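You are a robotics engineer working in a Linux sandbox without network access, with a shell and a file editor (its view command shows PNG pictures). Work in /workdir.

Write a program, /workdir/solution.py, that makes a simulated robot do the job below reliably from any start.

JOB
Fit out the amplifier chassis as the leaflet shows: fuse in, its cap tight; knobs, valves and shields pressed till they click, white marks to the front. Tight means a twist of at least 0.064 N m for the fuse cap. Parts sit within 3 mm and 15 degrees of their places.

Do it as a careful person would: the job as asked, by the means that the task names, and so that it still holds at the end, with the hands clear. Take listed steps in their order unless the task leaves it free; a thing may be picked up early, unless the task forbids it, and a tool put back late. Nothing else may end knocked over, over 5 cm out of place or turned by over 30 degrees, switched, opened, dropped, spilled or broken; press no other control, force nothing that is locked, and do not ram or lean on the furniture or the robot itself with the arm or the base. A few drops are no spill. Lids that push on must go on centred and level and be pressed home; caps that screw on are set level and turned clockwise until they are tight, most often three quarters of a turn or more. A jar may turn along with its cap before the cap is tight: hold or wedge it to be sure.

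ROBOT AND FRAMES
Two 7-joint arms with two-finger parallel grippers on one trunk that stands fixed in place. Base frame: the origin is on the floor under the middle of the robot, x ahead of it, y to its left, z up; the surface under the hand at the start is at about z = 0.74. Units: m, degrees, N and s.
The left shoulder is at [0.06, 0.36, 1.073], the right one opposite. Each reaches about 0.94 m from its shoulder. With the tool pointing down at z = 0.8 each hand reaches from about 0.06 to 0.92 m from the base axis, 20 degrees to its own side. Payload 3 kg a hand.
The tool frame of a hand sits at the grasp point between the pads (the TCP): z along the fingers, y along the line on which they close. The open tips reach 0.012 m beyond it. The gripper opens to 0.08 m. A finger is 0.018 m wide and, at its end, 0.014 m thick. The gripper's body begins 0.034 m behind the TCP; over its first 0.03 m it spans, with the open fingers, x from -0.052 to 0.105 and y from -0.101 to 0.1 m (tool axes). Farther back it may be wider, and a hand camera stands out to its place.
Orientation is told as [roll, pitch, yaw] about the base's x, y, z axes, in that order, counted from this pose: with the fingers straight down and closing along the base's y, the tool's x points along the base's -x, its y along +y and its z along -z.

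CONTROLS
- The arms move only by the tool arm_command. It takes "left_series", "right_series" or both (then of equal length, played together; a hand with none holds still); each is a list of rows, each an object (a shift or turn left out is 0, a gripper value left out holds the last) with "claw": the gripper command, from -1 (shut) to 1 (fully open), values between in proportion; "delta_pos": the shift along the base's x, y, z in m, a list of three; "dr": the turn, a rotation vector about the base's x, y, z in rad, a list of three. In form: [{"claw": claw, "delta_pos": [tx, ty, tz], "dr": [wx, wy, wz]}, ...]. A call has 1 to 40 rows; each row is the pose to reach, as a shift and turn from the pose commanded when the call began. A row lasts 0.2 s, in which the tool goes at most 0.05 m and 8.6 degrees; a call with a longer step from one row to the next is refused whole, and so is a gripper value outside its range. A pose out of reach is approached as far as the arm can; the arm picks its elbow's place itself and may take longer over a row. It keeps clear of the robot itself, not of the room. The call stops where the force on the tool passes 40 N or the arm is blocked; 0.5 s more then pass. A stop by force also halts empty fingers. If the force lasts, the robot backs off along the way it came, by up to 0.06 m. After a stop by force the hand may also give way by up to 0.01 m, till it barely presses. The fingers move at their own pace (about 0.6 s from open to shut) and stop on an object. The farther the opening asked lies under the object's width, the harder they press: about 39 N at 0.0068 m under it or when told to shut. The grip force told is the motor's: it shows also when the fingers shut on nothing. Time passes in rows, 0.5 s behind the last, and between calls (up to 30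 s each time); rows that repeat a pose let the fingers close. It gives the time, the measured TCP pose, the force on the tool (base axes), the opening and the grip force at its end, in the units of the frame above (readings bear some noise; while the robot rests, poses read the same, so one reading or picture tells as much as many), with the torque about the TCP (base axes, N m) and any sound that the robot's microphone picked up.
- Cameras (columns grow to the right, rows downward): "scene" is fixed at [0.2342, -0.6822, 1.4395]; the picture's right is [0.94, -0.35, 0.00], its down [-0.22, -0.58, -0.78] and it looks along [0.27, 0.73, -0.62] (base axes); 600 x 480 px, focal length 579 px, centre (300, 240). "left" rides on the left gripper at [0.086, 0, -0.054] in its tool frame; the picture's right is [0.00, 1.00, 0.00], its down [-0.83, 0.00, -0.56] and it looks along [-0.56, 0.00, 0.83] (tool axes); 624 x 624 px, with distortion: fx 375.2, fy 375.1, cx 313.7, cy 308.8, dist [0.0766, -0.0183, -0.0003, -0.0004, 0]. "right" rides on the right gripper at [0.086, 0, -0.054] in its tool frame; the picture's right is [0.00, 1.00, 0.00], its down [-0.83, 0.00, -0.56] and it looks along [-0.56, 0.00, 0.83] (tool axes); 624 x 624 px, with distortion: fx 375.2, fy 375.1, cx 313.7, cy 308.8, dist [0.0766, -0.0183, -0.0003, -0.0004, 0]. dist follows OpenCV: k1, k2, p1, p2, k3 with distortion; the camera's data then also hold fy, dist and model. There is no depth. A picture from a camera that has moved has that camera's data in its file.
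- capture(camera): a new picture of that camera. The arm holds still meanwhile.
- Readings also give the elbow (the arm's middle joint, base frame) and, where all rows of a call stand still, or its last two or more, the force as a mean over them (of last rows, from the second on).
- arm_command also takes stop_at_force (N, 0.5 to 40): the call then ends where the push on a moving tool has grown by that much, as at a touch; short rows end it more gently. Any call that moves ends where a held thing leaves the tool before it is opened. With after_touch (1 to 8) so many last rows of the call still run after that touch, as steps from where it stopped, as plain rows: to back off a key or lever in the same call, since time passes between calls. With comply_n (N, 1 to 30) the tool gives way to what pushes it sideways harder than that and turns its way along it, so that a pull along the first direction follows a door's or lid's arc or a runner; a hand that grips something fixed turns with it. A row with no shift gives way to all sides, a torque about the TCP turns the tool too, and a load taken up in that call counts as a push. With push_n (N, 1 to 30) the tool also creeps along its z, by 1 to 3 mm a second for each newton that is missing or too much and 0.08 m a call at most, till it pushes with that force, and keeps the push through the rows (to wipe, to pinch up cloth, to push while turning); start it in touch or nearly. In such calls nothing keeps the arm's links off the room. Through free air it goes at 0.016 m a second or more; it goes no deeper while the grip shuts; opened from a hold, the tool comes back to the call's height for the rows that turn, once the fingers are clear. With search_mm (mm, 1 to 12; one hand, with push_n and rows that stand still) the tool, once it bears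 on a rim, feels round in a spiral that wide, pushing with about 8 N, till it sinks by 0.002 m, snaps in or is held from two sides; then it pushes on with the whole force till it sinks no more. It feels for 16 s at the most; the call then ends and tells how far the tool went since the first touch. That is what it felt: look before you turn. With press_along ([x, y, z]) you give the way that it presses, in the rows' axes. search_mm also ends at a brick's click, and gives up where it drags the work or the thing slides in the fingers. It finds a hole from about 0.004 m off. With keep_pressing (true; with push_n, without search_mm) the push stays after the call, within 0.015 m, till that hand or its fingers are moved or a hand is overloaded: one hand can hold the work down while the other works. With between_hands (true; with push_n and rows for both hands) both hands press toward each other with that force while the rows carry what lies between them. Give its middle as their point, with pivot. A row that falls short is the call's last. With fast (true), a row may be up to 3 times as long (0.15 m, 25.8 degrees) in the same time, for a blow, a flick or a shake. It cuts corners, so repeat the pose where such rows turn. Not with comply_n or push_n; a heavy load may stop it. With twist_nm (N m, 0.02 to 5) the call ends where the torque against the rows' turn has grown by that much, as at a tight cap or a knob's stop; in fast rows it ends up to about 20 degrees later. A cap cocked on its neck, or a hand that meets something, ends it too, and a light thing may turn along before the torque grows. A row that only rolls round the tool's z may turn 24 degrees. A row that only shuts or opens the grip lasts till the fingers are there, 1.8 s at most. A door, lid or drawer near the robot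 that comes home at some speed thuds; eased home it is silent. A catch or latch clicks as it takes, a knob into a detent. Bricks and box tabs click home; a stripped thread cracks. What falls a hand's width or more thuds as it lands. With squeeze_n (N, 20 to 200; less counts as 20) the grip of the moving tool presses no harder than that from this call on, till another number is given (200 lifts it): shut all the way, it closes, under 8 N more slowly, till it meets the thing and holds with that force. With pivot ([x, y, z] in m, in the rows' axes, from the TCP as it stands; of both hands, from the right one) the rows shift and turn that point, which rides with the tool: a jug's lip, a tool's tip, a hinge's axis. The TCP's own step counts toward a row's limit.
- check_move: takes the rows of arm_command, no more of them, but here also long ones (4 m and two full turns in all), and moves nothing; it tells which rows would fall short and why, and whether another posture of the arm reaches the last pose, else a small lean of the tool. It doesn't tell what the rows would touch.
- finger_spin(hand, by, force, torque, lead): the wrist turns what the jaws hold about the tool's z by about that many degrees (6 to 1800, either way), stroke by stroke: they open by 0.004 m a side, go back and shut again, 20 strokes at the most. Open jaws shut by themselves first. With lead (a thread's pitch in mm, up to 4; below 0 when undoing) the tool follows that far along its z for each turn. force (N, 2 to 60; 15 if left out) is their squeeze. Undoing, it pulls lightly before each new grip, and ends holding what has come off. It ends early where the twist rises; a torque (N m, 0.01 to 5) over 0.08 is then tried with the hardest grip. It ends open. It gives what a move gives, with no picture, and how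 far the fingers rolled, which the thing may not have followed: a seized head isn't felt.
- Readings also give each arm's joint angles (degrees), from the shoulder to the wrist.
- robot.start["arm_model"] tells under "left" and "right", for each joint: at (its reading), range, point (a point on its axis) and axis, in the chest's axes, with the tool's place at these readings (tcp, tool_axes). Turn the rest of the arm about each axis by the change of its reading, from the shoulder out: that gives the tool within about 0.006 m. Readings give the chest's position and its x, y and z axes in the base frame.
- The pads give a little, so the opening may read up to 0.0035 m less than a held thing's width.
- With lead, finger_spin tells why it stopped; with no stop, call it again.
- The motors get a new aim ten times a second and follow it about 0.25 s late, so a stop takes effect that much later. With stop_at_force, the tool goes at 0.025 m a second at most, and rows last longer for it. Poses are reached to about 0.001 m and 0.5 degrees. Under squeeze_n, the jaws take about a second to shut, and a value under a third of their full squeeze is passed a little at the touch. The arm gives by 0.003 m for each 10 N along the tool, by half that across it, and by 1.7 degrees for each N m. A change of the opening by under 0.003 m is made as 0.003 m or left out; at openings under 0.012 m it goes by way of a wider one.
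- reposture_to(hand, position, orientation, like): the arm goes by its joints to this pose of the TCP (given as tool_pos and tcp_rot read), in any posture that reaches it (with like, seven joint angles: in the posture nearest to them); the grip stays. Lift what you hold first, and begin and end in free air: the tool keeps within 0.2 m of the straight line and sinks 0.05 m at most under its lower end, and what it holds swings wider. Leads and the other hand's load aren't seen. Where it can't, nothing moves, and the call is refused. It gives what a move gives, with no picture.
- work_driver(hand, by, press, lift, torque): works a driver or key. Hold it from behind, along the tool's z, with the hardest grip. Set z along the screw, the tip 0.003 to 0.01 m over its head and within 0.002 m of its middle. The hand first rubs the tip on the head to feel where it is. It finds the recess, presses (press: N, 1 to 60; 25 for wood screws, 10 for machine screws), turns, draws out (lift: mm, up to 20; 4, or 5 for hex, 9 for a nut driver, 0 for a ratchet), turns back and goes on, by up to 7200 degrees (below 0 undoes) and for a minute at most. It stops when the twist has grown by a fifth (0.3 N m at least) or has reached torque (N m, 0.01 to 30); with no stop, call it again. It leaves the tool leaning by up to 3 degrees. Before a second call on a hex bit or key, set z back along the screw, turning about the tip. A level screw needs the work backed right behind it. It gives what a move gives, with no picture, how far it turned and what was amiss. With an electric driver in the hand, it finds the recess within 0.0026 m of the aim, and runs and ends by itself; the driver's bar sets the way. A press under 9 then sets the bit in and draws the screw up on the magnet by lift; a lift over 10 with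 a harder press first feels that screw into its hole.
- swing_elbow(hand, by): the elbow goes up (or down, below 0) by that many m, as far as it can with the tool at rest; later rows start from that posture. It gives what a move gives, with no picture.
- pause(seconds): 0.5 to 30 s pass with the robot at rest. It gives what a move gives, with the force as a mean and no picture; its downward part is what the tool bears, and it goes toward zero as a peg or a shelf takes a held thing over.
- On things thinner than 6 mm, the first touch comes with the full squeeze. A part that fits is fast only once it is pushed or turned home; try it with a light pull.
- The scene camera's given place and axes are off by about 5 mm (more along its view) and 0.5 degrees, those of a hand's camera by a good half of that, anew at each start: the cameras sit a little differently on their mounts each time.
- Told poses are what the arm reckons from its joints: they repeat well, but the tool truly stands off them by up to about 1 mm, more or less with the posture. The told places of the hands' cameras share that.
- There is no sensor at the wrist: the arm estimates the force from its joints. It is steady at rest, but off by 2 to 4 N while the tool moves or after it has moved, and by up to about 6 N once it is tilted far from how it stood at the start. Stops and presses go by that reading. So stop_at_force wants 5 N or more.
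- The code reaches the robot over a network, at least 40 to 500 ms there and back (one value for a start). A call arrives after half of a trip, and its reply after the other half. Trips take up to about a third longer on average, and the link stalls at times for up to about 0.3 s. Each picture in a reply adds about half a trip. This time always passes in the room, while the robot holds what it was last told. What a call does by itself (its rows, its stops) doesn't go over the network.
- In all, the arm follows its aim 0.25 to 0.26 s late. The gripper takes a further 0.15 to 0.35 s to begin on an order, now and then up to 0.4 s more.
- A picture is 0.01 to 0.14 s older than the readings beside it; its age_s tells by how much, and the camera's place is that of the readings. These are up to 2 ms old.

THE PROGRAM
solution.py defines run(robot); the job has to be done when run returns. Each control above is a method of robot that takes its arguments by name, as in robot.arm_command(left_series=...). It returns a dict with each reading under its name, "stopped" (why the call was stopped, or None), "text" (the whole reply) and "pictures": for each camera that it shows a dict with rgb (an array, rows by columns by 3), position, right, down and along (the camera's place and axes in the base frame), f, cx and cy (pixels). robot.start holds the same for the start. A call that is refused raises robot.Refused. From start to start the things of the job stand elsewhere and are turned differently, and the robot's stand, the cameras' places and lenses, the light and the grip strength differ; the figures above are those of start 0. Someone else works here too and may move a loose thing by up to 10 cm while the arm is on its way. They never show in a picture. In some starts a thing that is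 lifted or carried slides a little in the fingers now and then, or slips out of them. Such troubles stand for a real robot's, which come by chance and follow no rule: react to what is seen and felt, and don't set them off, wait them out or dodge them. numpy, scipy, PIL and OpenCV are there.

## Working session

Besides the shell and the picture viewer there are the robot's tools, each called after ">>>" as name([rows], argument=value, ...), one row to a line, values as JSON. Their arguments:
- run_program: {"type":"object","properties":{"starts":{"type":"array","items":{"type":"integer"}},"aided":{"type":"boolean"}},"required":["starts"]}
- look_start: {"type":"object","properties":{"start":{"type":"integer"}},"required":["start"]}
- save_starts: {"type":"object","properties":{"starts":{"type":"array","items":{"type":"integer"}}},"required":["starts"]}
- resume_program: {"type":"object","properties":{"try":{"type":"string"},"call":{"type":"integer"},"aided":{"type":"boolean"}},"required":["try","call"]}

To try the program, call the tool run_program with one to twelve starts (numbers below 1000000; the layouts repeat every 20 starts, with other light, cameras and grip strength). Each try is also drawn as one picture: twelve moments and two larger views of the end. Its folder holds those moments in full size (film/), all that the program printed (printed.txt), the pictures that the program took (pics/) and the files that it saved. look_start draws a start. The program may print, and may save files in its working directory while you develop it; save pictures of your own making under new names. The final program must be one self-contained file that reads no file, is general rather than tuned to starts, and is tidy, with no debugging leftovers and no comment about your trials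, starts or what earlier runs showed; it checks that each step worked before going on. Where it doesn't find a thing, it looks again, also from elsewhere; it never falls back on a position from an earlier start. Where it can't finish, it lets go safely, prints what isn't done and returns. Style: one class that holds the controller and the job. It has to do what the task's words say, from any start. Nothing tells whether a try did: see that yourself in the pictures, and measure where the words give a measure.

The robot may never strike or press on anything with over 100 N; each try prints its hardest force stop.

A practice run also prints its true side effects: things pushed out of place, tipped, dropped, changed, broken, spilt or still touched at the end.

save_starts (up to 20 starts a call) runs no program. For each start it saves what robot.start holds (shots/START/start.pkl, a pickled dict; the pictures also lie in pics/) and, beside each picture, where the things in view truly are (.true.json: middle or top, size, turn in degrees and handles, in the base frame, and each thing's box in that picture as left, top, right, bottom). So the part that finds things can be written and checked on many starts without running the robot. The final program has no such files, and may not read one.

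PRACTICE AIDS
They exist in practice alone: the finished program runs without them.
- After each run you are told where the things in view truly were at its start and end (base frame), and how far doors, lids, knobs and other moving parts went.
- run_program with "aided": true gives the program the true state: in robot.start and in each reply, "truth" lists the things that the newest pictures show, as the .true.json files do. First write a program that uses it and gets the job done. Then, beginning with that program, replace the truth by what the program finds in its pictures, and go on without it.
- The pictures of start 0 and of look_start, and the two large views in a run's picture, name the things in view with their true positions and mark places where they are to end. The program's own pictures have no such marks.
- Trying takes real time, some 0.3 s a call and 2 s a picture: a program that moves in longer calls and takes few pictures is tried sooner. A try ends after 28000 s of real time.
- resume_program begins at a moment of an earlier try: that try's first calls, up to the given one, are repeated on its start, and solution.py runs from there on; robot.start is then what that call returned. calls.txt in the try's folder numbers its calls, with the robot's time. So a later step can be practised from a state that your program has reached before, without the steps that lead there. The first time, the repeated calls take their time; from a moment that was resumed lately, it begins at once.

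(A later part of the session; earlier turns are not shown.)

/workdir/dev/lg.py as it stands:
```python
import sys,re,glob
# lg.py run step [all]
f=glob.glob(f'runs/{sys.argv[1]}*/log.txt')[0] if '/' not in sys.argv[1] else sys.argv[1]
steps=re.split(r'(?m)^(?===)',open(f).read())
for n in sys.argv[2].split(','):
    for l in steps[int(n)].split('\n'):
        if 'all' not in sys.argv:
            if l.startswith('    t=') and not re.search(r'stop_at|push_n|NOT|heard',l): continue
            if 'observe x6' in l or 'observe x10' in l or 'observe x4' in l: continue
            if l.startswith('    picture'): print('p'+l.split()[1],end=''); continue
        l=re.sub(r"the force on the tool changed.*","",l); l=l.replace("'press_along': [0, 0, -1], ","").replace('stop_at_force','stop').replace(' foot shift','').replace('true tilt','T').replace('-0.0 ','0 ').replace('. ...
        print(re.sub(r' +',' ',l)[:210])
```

>>> run_program(starts=[232,235,230,233,238,244], aided=true)

```text
start 232: the program ran to its end; ended at 942 s after 556 calls; force stops 0; side effects: none; picture: runs/033_start232/film.png
truly, at the start (base frame, m): black pointer knob middle [0.466, 0.15, 0.757], turned 145.0 degrees; black pointer knob middle [0.45, -0.01, 0.757], turned -55.0 degrees; black pointer knob middle [0.469, 0.091, 0.757], turned -10.0 degrees; red pointer knob middle [0.45, 0.046, 0.757], turned -80.0 degrees; small valve middle [0.46, 0.295, 0.779], turned -90.0 degrees; valve shield middle [0.46, 0.37, 0.779], turned -90.0 degrees; small valve middle [0.52, 0.295, 0.779], turned -120.0 degrees; valve shield middle [0.52, 0.37, 0.779], turned -90.0 degrees; small valve middle [0.58, 0.295, 0.779], turned -75.0 degrees; valve shield middle [0.58, 0.37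, 0.779], turned -90.0 degrees; power valve middle [0.605, -0.158, 0.8], turned -70.0 degrees; power valve middle [0.535, -0.158, 0.8], turned -90.0 degrees; rectifier valve middle [0.465, -0.158, 0.792], turned -125.0 degrees; fuse cap middle [0.595, -0.263, 0.761], turned -155.0 degrees; amplifier chassis middle [0.59, 0.07, 0.806], turned -90.0 degrees; leaflet middle [0.844, 0.032, 0.873], turned -94.0 degrees
truly, at the end (base frame, m): black pointer knob middle [0.482, 0.136, 0.757], turned -35.0 degrees; black pointer knob middle [0.535, 0.18, 0.813], turned -89.0 degrees; black pointer knob middle [0.535, 0.125, 0.813], turned -91.0 degrees; red pointer knob middle [0.535, 0.015, 0.813], turned -89.0 degrees; small valve middle [0.584, 0.07, 0.83], turned -90.0 degrees; valve shield middle [0.584, 0.07, 0.832], turned -90.0 degrees; small valve middle [0.584, 0.125, 0.83], turned -91.0 degrees; valve shield middle [0.554, 0.292, 0.789], turned 77.0 degrees; small valve middle [0.584, 0.18, 0.831], turned -84.0 degrees; valve shield middle [0.584, 0.125, 0.832], turned -60.0 degrees; power valve middle [0.638, 0.073, 0.853], turned -88.0 degrees; power valve middle [0.638, 0.128, 0.853], turned -91.0 degrees; rectifier valve middle [0.638, 0.018, 0.845], turned -93.0 degrees; fuse cap middle [0.584, -0.005, 0.825], turned -114.0 degrees; amplifier chassis middle [0.59, 0.07, 0.806], turned -90.0 degrees; brown parts board middle [0.55, 0.07, 0.752], turned -90.0 degrees
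DROP1 [-86.  66. 832.]; t=178 black knob (-0.055, 0.055) ok after 2 plans; t=202 black knob (-0.055, 0.0) FAILED after 2 plans; DROP4 [-126. -306.  826.]; t=389 fuse (-0.006, -0.075) ok after 5 plans; DROP8 [ -7. 110. 839.]; DROP10 [-28. 137. 872.]; t=725 shield (-0.006, 0.055) ok after 2 plans; t=791 shield (-0.006, 0.11) FAILED after 3 plans; DROP12 [-120.  -11.  877.]; t=870 rectifier (0.048, -0.052) ok after 2 plans
 | fitted 13 sim 941s real 1257s

start 235: the program ran to its end; ended at 779 s after 476 calls; force stops 0; side effects: none; picture: runs/033_start235/film.png
truly, at the start (base frame, m): long fuse middle [0.565, -0.335, 0.765], turned -90.0 degrees; black pointer knob middle [0.55, 0.06, 0.757], turned -90.0 degrees; black pointer knob middle [0.55, -0.11, 0.757], turned -55.0 degrees; black pointer knob middle [0.553, -0.01, 0.757], turned 143.0 degrees; red pointer knob middle [0.564, -0.066, 0.757], turned 114.0 degrees; small valve middle [0.56, 0.195, 0.779], turned -90.0 degrees; valve shield middle [0.56, 0.27, 0.779], turned -90.0 degrees; small valve middle [0.62, 0.195, 0.779], turned -120.0 degrees; valve shield middle [0.62, 0.27, 0.779], turned -90.0 degrees; small valve middle [0.68, 0.195, 0.779], turned -75.0 degrees; valve shield middle [0.68, 0.27, 0.779], turned -90.0 degrees; power valve middle [0.705, -0.258, 0.8], turned -70.0 degrees; power valve middle [0.635, -0.258, 0.8], turned -90.0 degrees; rectifier valve middle [0.565, -0.258, 0.792], turned -125.0 degrees; fuse cap middle [0.681, -0.379, 0.761], turned 7.0 degrees; amplifier chassis middle [0.69, -0.03, 0.806], turned -90.0 degrees
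truly, at the end (base frame, m): black pointer knob middle [0.635, 0.08, 0.813], turned -90.0 degrees; black pointer knob middle [0.635, 0.025, 0.813], turned -89.0 degrees; black pointer knob middle [0.635, -0.03, 0.813], turned -90.0 degrees; red pointer knob middle [0.635, -0.085, 0.813], turned -90.0 degrees; small valve middle [0.684, -0.03, 0.83], turned -89.0 degrees; valve shield middle [0.592, 0.195, 0.789], turned -90.0 degrees; small valve middle [0.684, 0.025, 0.83], turned -91.0 degrees; valve shield middle [0.62, 0.27, 0.779], turned -90.0 degrees; small valve middle [0.684, 0.08, 0.83], turned -90.0 degrees; valve shield middle [0.68, 0.27, 0.779], turned -90.0 degrees; rectifier valve middle [0.738, -0.082, 0.845], turned -89.0 degrees; fuse cap middle [0.684, -0.105, 0.825], turned -4.0 degrees; amplifier chassis middle [0.69, -0.03, 0.806], turned -90.0 degrees; brown parts board middle [0.65, -0.03, 0.752], turned -90.0 degrees
DROP2 [-55.  -0. 832.]; t=177 black knob (-0.055, 0.0) ok after 2 plans; DROP4 [ -66. -191.  865.]; t=288 fuse (-0.006, -0.075) ok after 2 plans; DROP8 [ -8. 187. 840.]; t=566 small valve (-0.006, 0.11) ok after 3 plans; DROP9 [-98. 225. 872.]; t=603 shield (-0.006, 0.0) FAILED after 4 plans; t=603 shield (-0.006, 0.055) FAILED after 1 plans; t=603 shield (-0.006, 0.11) FAILED after 1 plans; DROP13 [ -25. -146.  901.]; t=742 power valve (0.048, 0.058) ok after 2 plans
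 | fitted 12 sim 779s real 1052s

start 230: the program ran to its end; ended at 1659 s after 994 calls; force stops 0; side effects: none; picture: runs/033_start230/film.png
truly, at the start (base frame, m): black pointer knob middle [0.45, 0.11, 0.757], turned -90.0 degrees; black pointer knob middle [0.45, -0.06, 0.757], turned -55.0 degrees; black pointer knob middle [0.45, 0.053, 0.757], turned -120.0 degrees; red pointer knob middle [0.45, -0.004, 0.757], turned -80.0 degrees; small valve middle [0.46, 0.245, 0.779], turned -90.0 degrees; valve shield middle [0.46, 0.32, 0.779], turned -90.0 degrees; small valve middle [0.52, 0.245, 0.779], turned -120.0 degrees; valve shield middle [0.52, 0.32, 0.779], turned -90.0 degrees; small valve middle [0.58, 0.245, 0.779], turned -75.0 degrees; valve shield middle [0.58, 0.32, 0.779], turned -90.0 degrees; power valve middle [0.605, -0.208, 0.8], turned -70.0 degrees; power valve middle [0.535, -0.208, 0.8], turned -90.0 degrees; rectifier valve middle [0.465, -0.208, 0.792], turned -125.0 degrees; fuse cap middle [0.575, -0.347, 0.75], turned -7.0 degrees; amplifier chassis middle [0.59, 0.02, 0.806], turned -90.0 degrees; brown parts board middle [0.55, 0.02, 0.752], turned -90.0 degrees
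truly, at the end (base frame, m): long fuse middle [0.455, -0.48, 0.743], turned 94.0 degrees; black pointer knob middle [0.535, 0.075, 0.813], turned -90.0 degrees; black pointer knob middle [0.535, 0.02, 0.813], turned -89.0 degrees; black pointer knob middle [0.535, 0.13, 0.813], turned -90.0 degrees; red pointer knob middle [0.535, -0.035, 0.813], turned -89.0 degrees; small valve middle [0.584, 0.02, 0.83], turned -90.0 degrees; valve shield middle [0.584, 0.13, 0.832], turned -120.0 degrees; small valve middle [0.584, 0.075, 0.83], turned -90.0 degrees; valve shield middle [0.584, 0.02, 0.832], turned -90.0 degrees; small valve middle [0.584, 0.13, 0.83], turned -89.0 degrees; valve shield middle [0.584, 0.075, 0.832], turned -120.0 degrees; power valve middle [0.638, 0.078, 0.853], turned -85.0 degrees; power valve middle [0.565, -0.125, 0.85], turned -90.0 degrees; rectifier valve middle [0.638, -0.032, 0.845], turned -92.0 degrees; fuse cap middle [0.584, -0.055, 0.825], turned 18.0 degrees; amplifier chassis middle [0.59, 0.02, 0.806], turned -90.0 degrees
truly, parts that move: teal mailer right front ear turns from 90 (shut) to 0 (open) degrees: -0 at the start, -0 to -0 on the way, -0 at the end
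DROP0 [-88.  35. 832.]; t=139 black knob (-0.055, 0.11) ok after 2 plans; DROP4 [-126. -303.  826.]; t=420 take failed fuse; t=512 take failed fuse; t=626 fuse (-0.006, -0.075) FAILED after 14 plans; t=794 fuse cap (-0.006, -0.075) ok after 2 plans; DROP8 [ -7. 149. 839.]; t=910 small valve (-0.006, 0.11) ok after 2 plans; DROP9 [-37.  76. 872.]; t=997 shield (-0.006, 0.0) ok after 3 plans; t=1134 take failed shield; t=1230 take failed shield; t=1422 shield (-0.006, 0.11) ok after 12 plans; DROP13 [ -23. -146.  901.]; t=1507 take failed power valve; t=1514 take failed power valve; t=1542 power valve (0.048, 0.058) ok after 4 plans; t=1647 power valve (0.048, 0.003) FAILED after 6 plans
 | fitted 13 sim 1659s real 1966s

start 233: the program ran to its end; ended at 802 s after 478 calls; force stops 0; side effects: none; picture: runs/033_start233/film.png
truly, at the start (base frame, m): long fuse middle [0.515, -0.185, 0.765], turned -90.0 degrees; black pointer knob middle [0.5, 0.21, 0.757], turned -90.0 degrees; black pointer knob middle [0.5, 0.04, 0.757], turned -55.0 degrees; black pointer knob middle [0.5, 0.153, 0.757], turned -120.0 degrees; red pointer knob middle [0.5, 0.096, 0.757], turned -80.0 degrees; small valve middle [0.51, 0.345, 0.779], turned -90.0 degrees; valve shield middle [0.51, 0.42, 0.779], turned -90.0 degrees; small valve middle [0.57, 0.345, 0.779], turned -120.0 degrees; valve shield middle [0.57, 0.42, 0.779], turned -90.0 degrees; small valve middle [0.63, 0.345, 0.779], turned -75.0 degrees; valve shield middle [0.63, 0.42, 0.779], turned -90.0 degrees; power valve middle [0.655, -0.108, 0.8], turned -70.0 degrees; power valve middle [0.585, -0.108, 0.8], turned -90.0 degrees; rectifier valve middle [0.515, -0.108, 0.792], turned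 -125.0 degrees; fuse cap middle [0.478, -0.002, 0.761], turned 157.0 degrees; amplifier chassis middle [0.64, 0.12, 0.806], turned -90.0 degrees
truly, at the end (base frame, m): black pointer knob middle [0.585, 0.175, 0.813], turned -91.0 degrees; black pointer knob middle [0.585, 0.23, 0.813], turned -90.0 degrees; black pointer knob middle [0.585, 0.12, 0.813], turned -90.0 degrees; red pointer knob middle [0.585, 0.065, 0.813], turned -91.0 degrees; small valve middle [0.634, 0.23, 0.83], turned -90.0 degrees; valve shield middle [0.634, 0.12, 0.833], turned -92.0 degrees; small valve middle [0.634, 0.12, 0.83], turned -90.0 degrees; valve shield middle [0.634, 0.175, 0.832], turned -121.0 degrees; small valve middle [0.634, 0.175, 0.83], turned -91.0 degrees; valve shield middle [0.634, 0.23, 0.832], turned -122.0 degrees; power valve middle [0.688, 0.123, 0.853], turned -86.0 degrees; power valve middle [0.688, 0.178, 0.853], turned -89.0 degrees; rectifier valve middle [0.688, 0.068, 0.845], turned -94.0 degrees; fuse cap middle [0.634, 0.045, 0.825], turned 167.0 degrees; amplifier chassis middle [0.64, 0.12, 0.806], turned -90.0 degrees; brown parts board middle [0.6, 0.12, 0.752], turned -90.0 degrees
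DROP1 [-120.   38.  832.]; t=163 black knob (-0.055, 0.055) ok after 2 plans; t=248 red knob (-0.055, -0.055) ok after 2 plans; DROP4 [ -6. -75. 865.]; DROP6 [-69. 112. 836.]; t=480 small valve (-0.006, 0.0) ok after 2 plans; t=567 small valve (-0.006, 0.11) ok after 2 plans; DROP9 [ -7.  -1. 872.]; DROP13 [ -53. -229.  826.]; t=763 power valve (0.048, 0.058) ok after 2 plans
 | fitted 15 sim 802s real 1011s

start 238: the program ran to its end; ended at 941 s after 549 calls; force stops 0; side effects: none; picture: runs/033_start238/film.png
truly, at the start (base frame, m): long fuse middle [0.465, -0.285, 0.765], turned -90.0 degrees; black pointer knob middle [0.468, 0.104, 0.757], turned 159.0 degrees; black pointer knob middle [0.469, -0.065, 0.757], turned -44.0 degrees; black pointer knob middle [0.468, 0.054, 0.757], turned 166.0 degrees; red pointer knob middle [0.45, -0.004, 0.757], turned -80.0 degrees; small valve middle [0.46, 0.245, 0.779], turned -90.0 degrees; valve shield middle [0.46, 0.32, 0.779], turned -90.0 degrees; small valve middle [0.52, 0.245, 0.779], turned -120.0 degrees; valve shield middle [0.52, 0.32, 0.779], turned -90.0 degrees; small valve middle [0.58, 0.245, 0.779], turned -75.0 degrees; valve shield middle [0.58, 0.32, 0.779], turned -90.0 degrees; power valve middle [0.605, -0.208, 0.8], turned -70.0 degrees; power valve middle [0.535, -0.208, 0.8], turned -90.0 degrees; rectifier valve middle [0.465, -0.208, 0.792], turned -125.0 degrees; fuse cap middle [0.622, -0.299, 0.761], turned 92.0 degrees; amplifier chassis middle [0.59, 0.02, 0.806], turned -90.0 degrees
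truly, at the end (base frame, m): black pointer knob middle [0.535, 0.075, 0.813], turned -91.0 degrees; black pointer knob middle [0.535, 0.02, 0.813], turned -90.0 degrees; black pointer knob middle [0.535, 0.13, 0.813], turned -90.0 degrees; red pointer knob middle [0.535, -0.035, 0.813], turned -89.0 degrees; small valve middle [0.584, 0.02, 0.83], turned -91.0 degrees; valve shield middle [0.584, 0.02, 0.832], turned -90.0 degrees; small valve middle [0.584, 0.075, 0.831], turned -84.0 degrees; valve shield middle [0.584, 0.075, 0.832], turned -120.0 degrees; small valve middle [0.584, 0.13, 0.83], turned -93.0 degrees; valve shield middle [0.584, 0.13, 0.833], turned -61.0 degrees; power valve middle [0.638, 0.023, 0.853], turned -91.0 degrees; power valve middle [0.638, 0.078, 0.853], turned -91.0 degrees; rectifier valve middle [0.638, -0.032, 0.845], turned -86.0 degrees; fuse cap middle [0.584, -0.055, 0.825], turned 112.0 degrees; amplifier chassis middle [0.59, 0.02, 0.806], turned -90.0 degrees; brown parts board middle [0.55, 0.02, 0.752], turned -90.0 degrees
DROP0 [-76.  87. 832.]; t=148 black knob (-0.055, 0.11) ok after 2 plans; t=195 black knob (-0.055, 0.055) ok after 2 plans; DROP4 [ -25. -113.  865.]; t=335 fuse (-0.006, -0.075) ok after 2 plans; DROP7 [ -7.  56. 839.]; DROP11 [ -7. 111. 872.]; t=828 rectifier (0.048, -0.052) ok after 6 plans; DROP13 [ -55. -227.  901.]; t=905 power valve (0.048, 0.058) ok after 2 plans
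 | fitted 15 sim 940s real 1241s

start 244: the program ran to its end; ended at 827 s after 534 calls; force stops 0; side effects: none; picture: runs/033_start244/film.png
truly, at the start (base frame, m): long fuse middle [0.515, -0.385, 0.765], turned -90.0 degrees; black pointer knob middle [0.5, 0.01, 0.757], turned -90.0 degrees; black pointer knob middle [0.5, -0.16, 0.757], turned -55.0 degrees; black pointer knob middle [0.5, -0.047, 0.757], turned -120.0 degrees; red pointer knob middle [0.5, -0.104, 0.757], turned -80.0 degrees; small valve middle [0.51, 0.145, 0.779], turned -90.0 degrees; valve shield middle [0.51, 0.22, 0.779], turned -90.0 degrees; small valve middle [0.57, 0.145, 0.779], turned -120.0 degrees; valve shield middle [0.57, 0.22, 0.779], turned -90.0 degrees; small valve middle [0.63, 0.145, 0.779], turned -75.0 degrees; valve shield middle [0.63, 0.22, 0.779], turned -90.0 degrees; power valve middle [0.655, -0.308, 0.8], turned -70.0 degrees; power valve middle [0.585, -0.308, 0.8], turned -90.0 degrees; rectifier valve middle [0.515, -0.308, 0.792], turned -125.0 degrees; fuse cap middle [0.497, -0.229, 0.761], turned 34.0 degrees; amplifier chassis middle [0.64, -0.08, 0.806], turned -90.0 degrees
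truly, at the end (base frame, m): black pointer knob middle [0.585, -0.025, 0.813], turned -91.0 degrees; black pointer knob middle [0.585, 0.03, 0.813], turned -90.0 degrees; black pointer knob middle [0.585, -0.08, 0.813], turned -90.0 degrees; red pointer knob middle [0.585, -0.135, 0.813], turned -90.0 degrees; small valve middle [0.634, -0.08, 0.83], turned -89.0 degrees; valve shield middle [0.634, -0.08, 0.832], turned -90.0 degrees; small valve middle [0.634, -0.025, 0.83], turned -91.0 degrees; valve shield middle [0.634, -0.025, 0.832], turned -120.0 degrees; small valve middle [0.634, 0.03, 0.83], turned -90.0 degrees; valve shield middle [0.634, 0.03, 0.832], turned -120.0 degrees; power valve middle [0.688, -0.077, 0.853], turned -89.0 degrees; power valve middle [0.688, -0.022, 0.853], turned -90.0 degrees; rectifier valve middle [0.688, -0.132, 0.845], turned -91.0 degrees; fuse cap middle [0.634, -0.155, 0.825], turned 61.0 degrees; amplifier chassis middle [0.64, -0.08, 0.806], turned -90.0 degrees; brown parts board middle [0.6, -0.08, 0.752], turned -90.0 degrees
DROP2 [-98.  17. 832.]; t=178 black knob (-0.055, 0.0) ok after 2 plans; DROP5 [-107. -130.  848.]; t=424 fuse cap (-0.006, -0.075) ok after 3 plans; DROP6 [-108.  187.  836.]; t=493 small valve (-0.006, 0.0) ok after 2 plans; DROP10 [-70. 301. 831.]; t=663 shield (-0.006, 0.055) ok after 2 plans; DROP12 [-124. -226.  878.]; t=771 rectifier (0.048, -0.052) ok after 2 plans
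 | fitted 15 sim 827s real 1065s
```

```bash
cd /workdir && python dev/lg.py 033_start238 13 | cut -c1-185 | head -50; python dev/lg.py 033_start233 4,9 | grep -v "t=" | cut -c1-185 | head -30
```

```text
== rectifier (0.048, -0.052)
 plan 3.8s rectifier rel [-127.3 -227. 792. ] tilt 0 mark 146 | err [-0.9 0.2 0. ] T 0 mark 145 right cost 1.6 standing final True [464.1 -207.8 821.5 | 0 0 20.0] -> [639.4 -32.8 875 | 
p95 observe x1 q 0.80 rectifier rel [-126.8 -227.8 792. ] tilt 0 mark 144 | err [-0.4 -0.6 0. ] T 0 mark 145
p96 observe x1 q 0.82 rectifier rel [-127. -227.6 792. ] tilt 0 mark 144 | err [-0.6 -0.4 0. ] T 0 mark 145
 observe x2 q 0.81 rectifier rel [-126.9 -227.7 792. ] tilt 0 mark 144 | err [-0.5 -0.5 -0. ] T 0 mark 145
 t=670.7 r n5 [465.7 -208 821.3 | 0 0 20.0] err [0.4 0.5 0 | -0.1 0 0.0] F [-1.3, -0.4, 0.5] Tz 0.02 w 0.0397 {'stop': 10} 
p97 took lens -0.07 lean 0 rectifier rel [-126.7 -227.7 792.1] tilt 0.4 mark 146 | err [-0.3 -0.5 -0.9] T 0 mark 145
 t=674.4 r n11 [640.4 -31.6 898.7 | 0 0 53.5] err [-120.6 -122.1 50.9 | -0.1 0.1 -23.3] F [-0.5, 0.9, 0.1] Tz -0.09 w 0 ['heard: thud', 'stopped in row 5 (right hand): the held thing le
 entered False foot 878.9
p98 ticks 7 shift [-1.85 0.34] yaw -0.07 
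 seated False q -0.07 dz 13.1 rectifier rel [ 48. -52. 858.6] tilt 0 mark 70 | err [153.5 121.4 91.6] T 97 mark 54
p99p100p101p102p103p104 stock 7s: 3 loose
 unwound True right [156.0, -33.2, -112.4, 111.0, -21.9, 68.8, 53.6] [-22.8, -33.6, 0.4, 146.7, 0.1, 66.9, -22.5] [399.9 -499.9 1100 | -0.1 0 0.0]
 plan 12.3s rectifier rel [-107.5 -171.7 765.9] tilt 90.5 mark 78 | err [-2.1 1.9 -1.1] T 97 mark 54 right cost 5.1 lying final False [479.4 -163.8 768.5 | 0 10 78.0] -> [438.9 142.2 76
p105 observe x1 q 0.45 rectifier rel [-104.8 -171.1 764.8] tilt 92.1 mark 78 | err [ 0.6 2.5 -2.2] T 97 mark 54
p106 observe x1 q 0.48 rectifier rel [-105.4 -169.5 764.7] tilt 90.7 mark 75 | err [ 0. 4.1 -2.3] T 97 mark 54
 observe x2 q 0.47 rectifier rel [-105.5 -170. 764.8] tilt 91.1 mark 77 | err [-0.1 3.6 -2.2] T 97 mark 54
 t=722.8 r n5 [482 -161.7 768.3 | 0 10 76.7] err [-0.2 0.2 -0.1 | -0.1 0 0.2] F [-1.4, -1.0, -0.2] Tz 0.12 w 0.04 {'stop': 10} 
p107 took lens -0.03 lean -83.7 rectifier rel [-105.4 -168.7 764.8] tilt 93.8 mark 77 | err [ 1. 3.9 -2.2] T 97 mark 53
p108 track q 0.19 [-0.02 0. -0. ] lean -83.7->-83.7 spin 49.3 rectifier rel [-162.2 130.6 784.5] tilt 93.1 mark 140 | err [-4.4 2.3 -1.5] T 97 mark 118
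 t=732 r n8 [438.9 142.2 765 | 0 9.5 140.0] err [0.1 0.1 1.9 | -0.1 -0.5 0.1] F [-2.0, -3.5, 4.1] Tz 0.21 w 0.0316 {'stop': 5} 
 plan 7.2s rectifier rel [-161.9 130.2 763.4] tilt 92.7 mark 140 | err [-4.2 2.9 -0.6] T 93 mark 131 left cost 8.8 standing final False [405.2 168.8 767.4 | 0 -45 -39.9] -> [435.2 284.9
p109 observe x1 q 0.55 rectifier rel [-157.3 127.3 765.2] tilt 93.8 mark 141 | err [0.5 0. 1.2] T 93 mark 131
p110 observe x1 q 0.64 rectifier rel [-157.7 128. 764.4] tilt 91.2 mark 141 | err [0. 0.7 0.4] T 93 mark 131
 observe x2 q 0.59 rectifier rel [-156.2 126.5 764.3] tilt 91.6 mark 141 | err [ 1.5 -0.8 0.3] T 93 mark 131
 unwound True left [-73.3, -32.8, 115.0, 158.4, 156.0, 43.8, -136.8] [-22.8, -33.7, 0.3, 146.8, 0.3, 66.7, -22.6] [399.7 500.4 1100.1 | 0 -0.2 0.1]
 plan 9.5s rectifier rel [-156.2 126.5 764.3] tilt 91.6 mark 141 | err [ 1.5 -0.8 0.3] T 93 mark 131 left cost 8.7 standing final False [410.7 164.9 767.4 | 0 -45 -39.3] -> [433.8 284.9
p111 observe x1 q 0.54 rectifier rel [-157.5 127.3 765.2] tilt 91.2 mark 141 | err [0.2 0. 1.2] T 93 mark 131
p112 observe x1 q 0.71 rectifier rel [-157.9 128. 764.3] tilt 91.2 mark 141 | err [-0.2 0.7 0.3] T 93 mark 131
 observe x2 q 0.57 rectifier rel [-156.5 126.6 764.6] tilt 91.6 mark 141 | err [ 1.2 -0.7 0.6] T 93 mark 131
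 t=765.6 l n5 [409.6 166 768.2 | 0 -45 -38.7] err [0.3 0 0.1 | 0 -0.2 -0.0] F [1.4, -2.0, -2.1] Tz 0.29 w 0.0397 {'stop': 10} 
p113 took lens -0.14 lean 45.2 rectifier rel [-156. 126.4 764.3] tilt 90.3 mark 141 | err [ 1.7 -1.9 0.3] T 93 mark 132
p114 track q 0.29 [ 0.3 -0. 0.31] lean 45.2->45.2 spin 13.5 rectifier rel [-160.2 263.3 809.9] tilt 1.4 mark -128 | err [ 0.7 -2. -0.1] T 2 mark -108
 t=777.2 l n8 [431.8 285.9 818 | 0 45.2 0.0] err [0.3 0.4 2.5 | 0.2 0.1 0.2] F [-0.7, -1.9, 0.9] Tz -0.16 w 0.0257 {'stop': 5} ["stopped in row 8 (left hand): 
 plan 1.5s rectifier rel [-161.3 265.8 790.5] tilt 0 mark -128 | err [-1.5 -0.5 0.5] T 0 mark -108 left cost 1.4 standing final True [428.5 285.5 820 | 0 0 0.0] -> [637.5 -32.6 875 | 0 
p115 observe x1 q 0.66 rectifier rel [-158.9 265.5 790.5] tilt 0 mark -109 | err [ 1. -0.8 0.5] T 0 mark -108
p116 observe x1 q 0.68 rectifier rel [-159.6 265.6 790.5] tilt 0 mark -109 | err [ 0.3 -0.7 0.5] T 0 mark -108
 observe x2 q 0.66 rectifier rel [-159.2 265.6 790.5] tilt 0 mark -110 | err [ 0.7 -0.8 0.5] T 0 mark -108
 unwound True left [108.0, 31.3, -85.7, 155.4, 58.1, 37.6, -29.0] [-22.6, -33.6, 0.1, 146.8, 0.1, 66.8, -22.4] [399.6 500 1099.8 | 0 0 0.1]
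 plan 8.4s rectifier rel [-159.2 265.6 790.5] tilt 0 mark -110 | err [ 0.7 -0.8 0.5] T 0 mark -108 left cost 2.4 standing final True [430.7 285.2 820 | 0 0 10.0] -> [637.5 -32.6 875 | 0
p117 observe x1 q 0.73 rectifier rel [-158.6 265. 790.5] tilt 0 mark -113 | err [ 1.3 -1.4 0.5] T 0 mark -108
p118 observe x1 q 0.76 rectifier rel [-158.9 264.6 790.5] tilt 0 mark -114 | err [ 1. -1.7 0.5] T 0 mark -108
 observe x2 q 0.73 rectifier rel [-158.9 264.7 790.5] tilt 0 mark -113 | err [ 1. -1.6 0.5] T 0 mark -108
 t=802.2 l n5 [430.2 285.2 820.5 | 0 0 10.0] err [-0.1 -0.2 -0.2 | 0 0 -0.2] F [1.1, -0.4, -0.7] Tz 0.3 w 0.0397 {'stop': 10} 
p119 took lens 0.04 lean -0.1 rectifier rel [-158.8 264.3 790.4] tilt 0.4 mark -113 | err [ 1.1 -2. -0.6] T 1 mark -108
p120 track q 0.68 [-0.04 -0. -0. ] lean -0.1->-0.1 spin -0.9 rectifier rel [ 47.9 -52.3 870.1] tilt 0.5 mark -179 | err [ 0.5 -1.9 0.1] T 1 mark -175
 ticks 2 shift [ 1.46 -0.52] yaw -0.07 
p121 track q 0.70 [-0.03 -0. -0. ] lean -0.1->-0.1 spin 0.1 rectifier rel [ 47.4 -52.1 869.6] tilt 0.5 mark 180 | err [ 0.4 -1.2 -0.4] T 1 mark -175
 ticks 2 shift [-0.04 -0.04] yaw -0.04 
 t=813.6 l n13 [638 -31.8 875.4 | 0 -0.1 -58.0] err [-0.5 -0.6 0.7 | 0 0.1 0.1] F [-1.8, -2.1, 0.4] Tz 0.16 w 0.0257 {'stop': 6} 
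== red knob (-0.055, -0.055)
 plan 0.7s red knob rel [-140.5 -24.4 757.5] tilt 0 mark -169 | err [ 0.5 -0.4 0.5] T 0 mark -170 left cost 1.1 standing final True [500.5 95.6 766 | 0 0 10.0] -> [585.9 64.7 822 | 0 0 
p35 observe x1 q 1.07 red knob rel [-139.8 -24.4 757.5] tilt 0 mark -170 | err [ 1.2 -0.4 0.5] T 0 mark -170
p36 observe x1 q -0.82 red knob rel [-140.1 -24.5 757.5] tilt 0 mark 1 | err [ 16.9 -75.5 0.5] T 0 mark -164
p37p38p39p40p41p42 stock 5s: 12 loose
 plan 5.7s red knob rel [-156.6 50.5 757.5] tilt 0 mark -163 | err [ 0.6 -0.5 0.5] T 0 mark -164 left cost 1.1 standing final True [484.6 170.5 766 | 0 0 0.0] -> [585.9 64.7 822 | 0 0 -
p43 observe x1 q 1.01 red knob rel [-156.3 50.5 757.5] tilt 0 mark -165 | err [ 0.9 -0.5 0.5] T 0 mark -164
p44 observe x1 q 1.01 red knob rel [-156.4 50.6 757.5] tilt 0 mark -164 | err [ 0.8 -0.4 0.5] T 0 mark -164
 observe x2 q 1.02 red knob rel [-156.3 50.6 757.5] tilt 0 mark -164 | err [ 0.8 -0.4 0.5] T 0 mark -164
p45 took lens 0.00 lean 0.1 red knob rel [-156.1 50.1 757.9] tilt 0.4 mark -163 | err [ 1.1 0.1 -0.1] T 0 mark -164
p46 track q 0.85 [ 0.04 -0. 0. ] lean 0.1->0.1 spin 0.2 red knob rel [-54.4 -55.3 838.5] tilt 0.4 mark 180 | err [ 1.5 -0.5 0.5] T 0 mark 179
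 ticks 3 shift [ 0.29 -0.16] yaw -0.15 
 entered True foot 805.4
p47 ticks 6 shift [-0.02 -0.06] yaw -0.12 
 seated True q 1.01 dz 1 red knob rel [-55. -55. 814.5] tilt 0 mark 179 | err [ 1.2 -0.5 0.5] T 0 mark 179

== small valve (-0.006, 0.11)
 plan 2.6s small valve rel [-206.2 126. 753.6] tilt 76.6 mark -12 | err [ 0.5 0.1 -1.4] T 77 mark 172 left cost 6.4 standing final False [452.9 242.4 767.4 | 0 40 -12.1] -> [470.8 119.3
p78 observe x1 q 0.95 small valve rel [-205.5 125.2 752.8] tilt 74 mark -11 | err [ 1.2 -0.7 -2.2] T 77 mark 172
p79 observe x1 q 0.90 small valve rel [-205. 125.3 752.7] tilt 74.8 mark -12 | err [ 1.7 -0.6 -2.3] T 77 mark 172
 observe x2 q 0.93 small valve rel [-205.2 125.3 752.5] tilt 77.1 mark -12 | err [ 1.5 -0.6 -2.5] T 77 mark 172
p80 took lens -0.00 lean -37.3 small valve rel [-205.7 125.9 752.5] tilt 77.8 mark -12 | err [ 1. 0. -2.5] T 76 mark 170
p81 track q 0.15 [-0.19 0. 0.14] lean -37.3->-37.3 spin -0.4 small valve rel [-160. 0.3 794.1] tilt 1.3 mark -171 | err [ 3.3 0.3 -1.9] T 1 mark -170
 unwound True left [121.1, 61.7, -64.5, 141.9, 118.7, 18.7, -38.7] [-22.8, -33.6, 0.3, 146.8, 0.2, 66.6, -22.5] [400.2 500.4 1099.9 | 0.1 -0.2 0.0]
 plan 5.8s small valve rel [-162. -0.8 775.8] tilt 0 mark -171 | err [ 2.3 0.2 -0.2] T 0 mark -170 left cost 0.4 standing final True [479.3 119.2 794 | 0 0 40.0] -> [635.6 229.5 849 | 0
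p82 observe x1 q 0.99 small valve rel [-163.5 -1.1 775.7] tilt 0 mark -173 | err [ 0.8 -0.2 -0.3] T 0 mark -170
p83 observe x1 q 1.00 small valve rel [-164. -0.7 775.7] tilt 0 mark -169 | err [ 0.3 0.3 -0.3] T 0 mark -170
 observe x2 q 1.01 small valve rel [-164. -0.8 775.7] tilt 0 mark -169 | err [ 0.2 0.2 -0.3] T 0 mark -170
p84 took lens -0.01 lean 0.1 small valve rel [-163.9 -1. 776.4] tilt 0.4 mark -170 | err [ 0.4 -0. 0.4] T 0 mark -170
p85 track q 0.80 [-0. -0. -0.] lean 0.1->0.1 spin 0.8 small valve rel [ -6.1 109.9 850.7] tilt 0.4 mark 179 | err [ 1.5 -0.6 0.7] T 0 mark 179
```

```bash
cd /workdir && python dev/lg.py 033_start235 10 | cut -c1-185 | tail -14; python dev/lg.py 033_start232 3,12 | cut -c1-185 | tail -22
```

```text
 DROP [-97.52 225.07 871.51]
 entered False foot 870.1
p87 ticks 9 shift [ 0.35 -0.01] yaw 0.01 
 seated False q 0.31 dz 3.4 shield rel [ -6. 0. 835.9] tilt 0 mark 1 | err [ 91.5 -225.7 46.9] T 0 mark -180
 plan 7.1s shield rel [ -6. 0. 835.9] tilt 0 mark 1 | err [ 91.5 -225.7 46.9] T 0 mark -180 right cost 1.3 standing final True [683.5 -30.7 859.4 | 0 0 -40.0] -> [683.5 -30.7 856 | 0 0 
p88 observe x1 q -0.01 shield rel [ 0.2 5.7 835.9] tilt 0 mark 1 | err [ 97.7 -220.1 46.9] T 0 mark -180
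p89 observe x1 q 0.06 shield rel [ 0.4 3.9 835.9] tilt 0 mark 2 | err [ 97.9 -221.8 46.9] T 0 mark -180
 observe x2 q 0.02 shield rel [ 0.6 4.2 835.9] tilt 0 mark -0 | err [ 98.1 -221.5 46.9] T 0 mark -180
 plan 1.5s shield rel [ 0.6 4.2 835.9] tilt 0 mark -0 | err [ 98.1 -221.5 46.9] T 0 mark -180 right cost 2.4 standing final True [690.1 -26.5 859.4 | 0 0 40.0] -> [683.5 -30.7 856 | 0 0
p90 observe x1 q 0.06 shield rel [ -3.1 2.8 835.9] tilt 0 mark -1 | err [ 94.4 -223. 46.9] T 0 mark -180
p91 observe x1 q -0.00 shield rel [ -1.3 6.1 835.9] tilt 180 mark 21 | err [ 96.2 -219.6 46.9] T 0 mark -180
 observe x2 q -0.11 shield rel [ -1.3 6.3 835.9] tilt 180 mark 10 | err [ 96.2 -219.5 46.9] T 0 mark -180
 plan 3.0s shield rel [ -1.3 6.3 835.9] tilt 180 mark 10 | err [ 96.2 -219.5 46.9] T 0 mark -180 None

p32 observe x1 q 1.15 red knob rel [-140. -23.8 757.5] tilt 0 mark -169 | err [0.9 0.3 0.5] T 0 mark -170
p33 observe x1 q 1.04 red knob rel [-140.5 -23.4 757.5] tilt 0 mark -169 | err [0.5 0.7 0.5] T 0 mark -170
 observe x2 q 1.10 red knob rel [-140.2 -23.6 757.5] tilt 0 mark -169 | err [0.8 0.5 0.5] T 0 mark -170
 t=191.9 l n5 [450.1 46 767 | 0 0 0.0] err [0.4 0.3 -0.3 | -0.1 0 -0.1] F [0.3, -0.5, 3.3] Tz 0.13 w 0.035 {'stop': 10} 
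p34 took lens -0.06 lean 0 red knob rel [-140.2 -23.7 757.9] tilt 0.4 mark -169 | err [ 0.7 0.4 -0.1] T 0 mark -169
p35 track q 0.95 [0.02 0. 0. ] lean -0.0->0 spin 0.2 red knob rel [-165. -75.5 777.3] tilt 0.4 mark -169 | err [0.9 0.6 0.3] T 0 mark -169
 t=199 l n8 [424 -6.5 764.2 | 0 0 0.0] err [1 0.5 2.5 | 0.1 0 0.0] F [2.6, 1.8, 1.8] Tz 0.05 w 0.0206 {'stop': 5} ["stopped in row 8 (left hand): 
 plan 3.1s black knob rel [-109. 65.6 757.5] tilt 180 mark 140 | err [ 1. -0.3 0.5] T 180 mark -125 None

== shield (-0.006, 0.11)
 unreachable left [379.1 533.1 758.4 | 0 -45 0.4] [435.3 324.1 803 | 0 44.9 0.0]
 plan 12.4s shield rel [-188.9 462.9 753.6] tilt 89.9 mark -180 | err [-151.4 241.3 -35.4] T 180 mark -13 left cost 8.1 standing final False [379.1 533.1 758.2 | 0 -50 0.4] -> [434.5 -6
p106 observe x1 q -0.59 shield rel [-181.6 458. 753.6] tilt 87 mark 175 | err [-144.1 236.4 -35.4] T 180 mark -13
 t=739.7 l n10 [500 399 975 | 0 15 -0.1] err [-58 64 -44.5 | 0 -30.8 0.4] F [-0.4, 1.1, 1.4] Tz -0.11 w 0.08 0.08 ['left hand out of reach, approached as far as the arm can: row 5 (row 
 t=741.5 l n6 [400 500 1100 | 0 0 0.0] err [42 -37.3 -168.1 | 0 -15.8 0.3] F [0.7, 0.2, 0.3] Tz -0.12 w 0.08 ['left hand out of reach, approached as far as the arm can: row 2 (row 2: jo
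 unwound True left [-129.6, -14.5, 100.5, 137.4, -137.3, -32.4, 118.3] [-22.7, -33.6, 0.4, 146.7, 0.0, 66.8, -22.2] [400 499.9 1100.1 | 0.2 0 0.2]
p107p108p109p110p111p112 stock 4s: 5 loose
 plan 9.0s shield rel [-189.2 469.8 753.6] tilt 90.2 mark -2 | err [-151.6 248.2 -35.4] T 180 mark -13 left cost 8.1 standing final False [425.8 539.6 758.4 | 0 45 -1.5] -> [480.2 -66 8
p113 observe x1 q -0.60 shield rel [-190.3 467.3 753.9] tilt 90.4 mark -4 | err [-152.8 245.7 -35.1] T 180 mark -13
p114p115p116p117p118p119 stock 6s: 5 loose
 plan 2.9s shield rel [-36.4 222.3 789.5] tilt 180 mark -105 | err [0.7 0.4 0.5] T 180 mark -13 None
```

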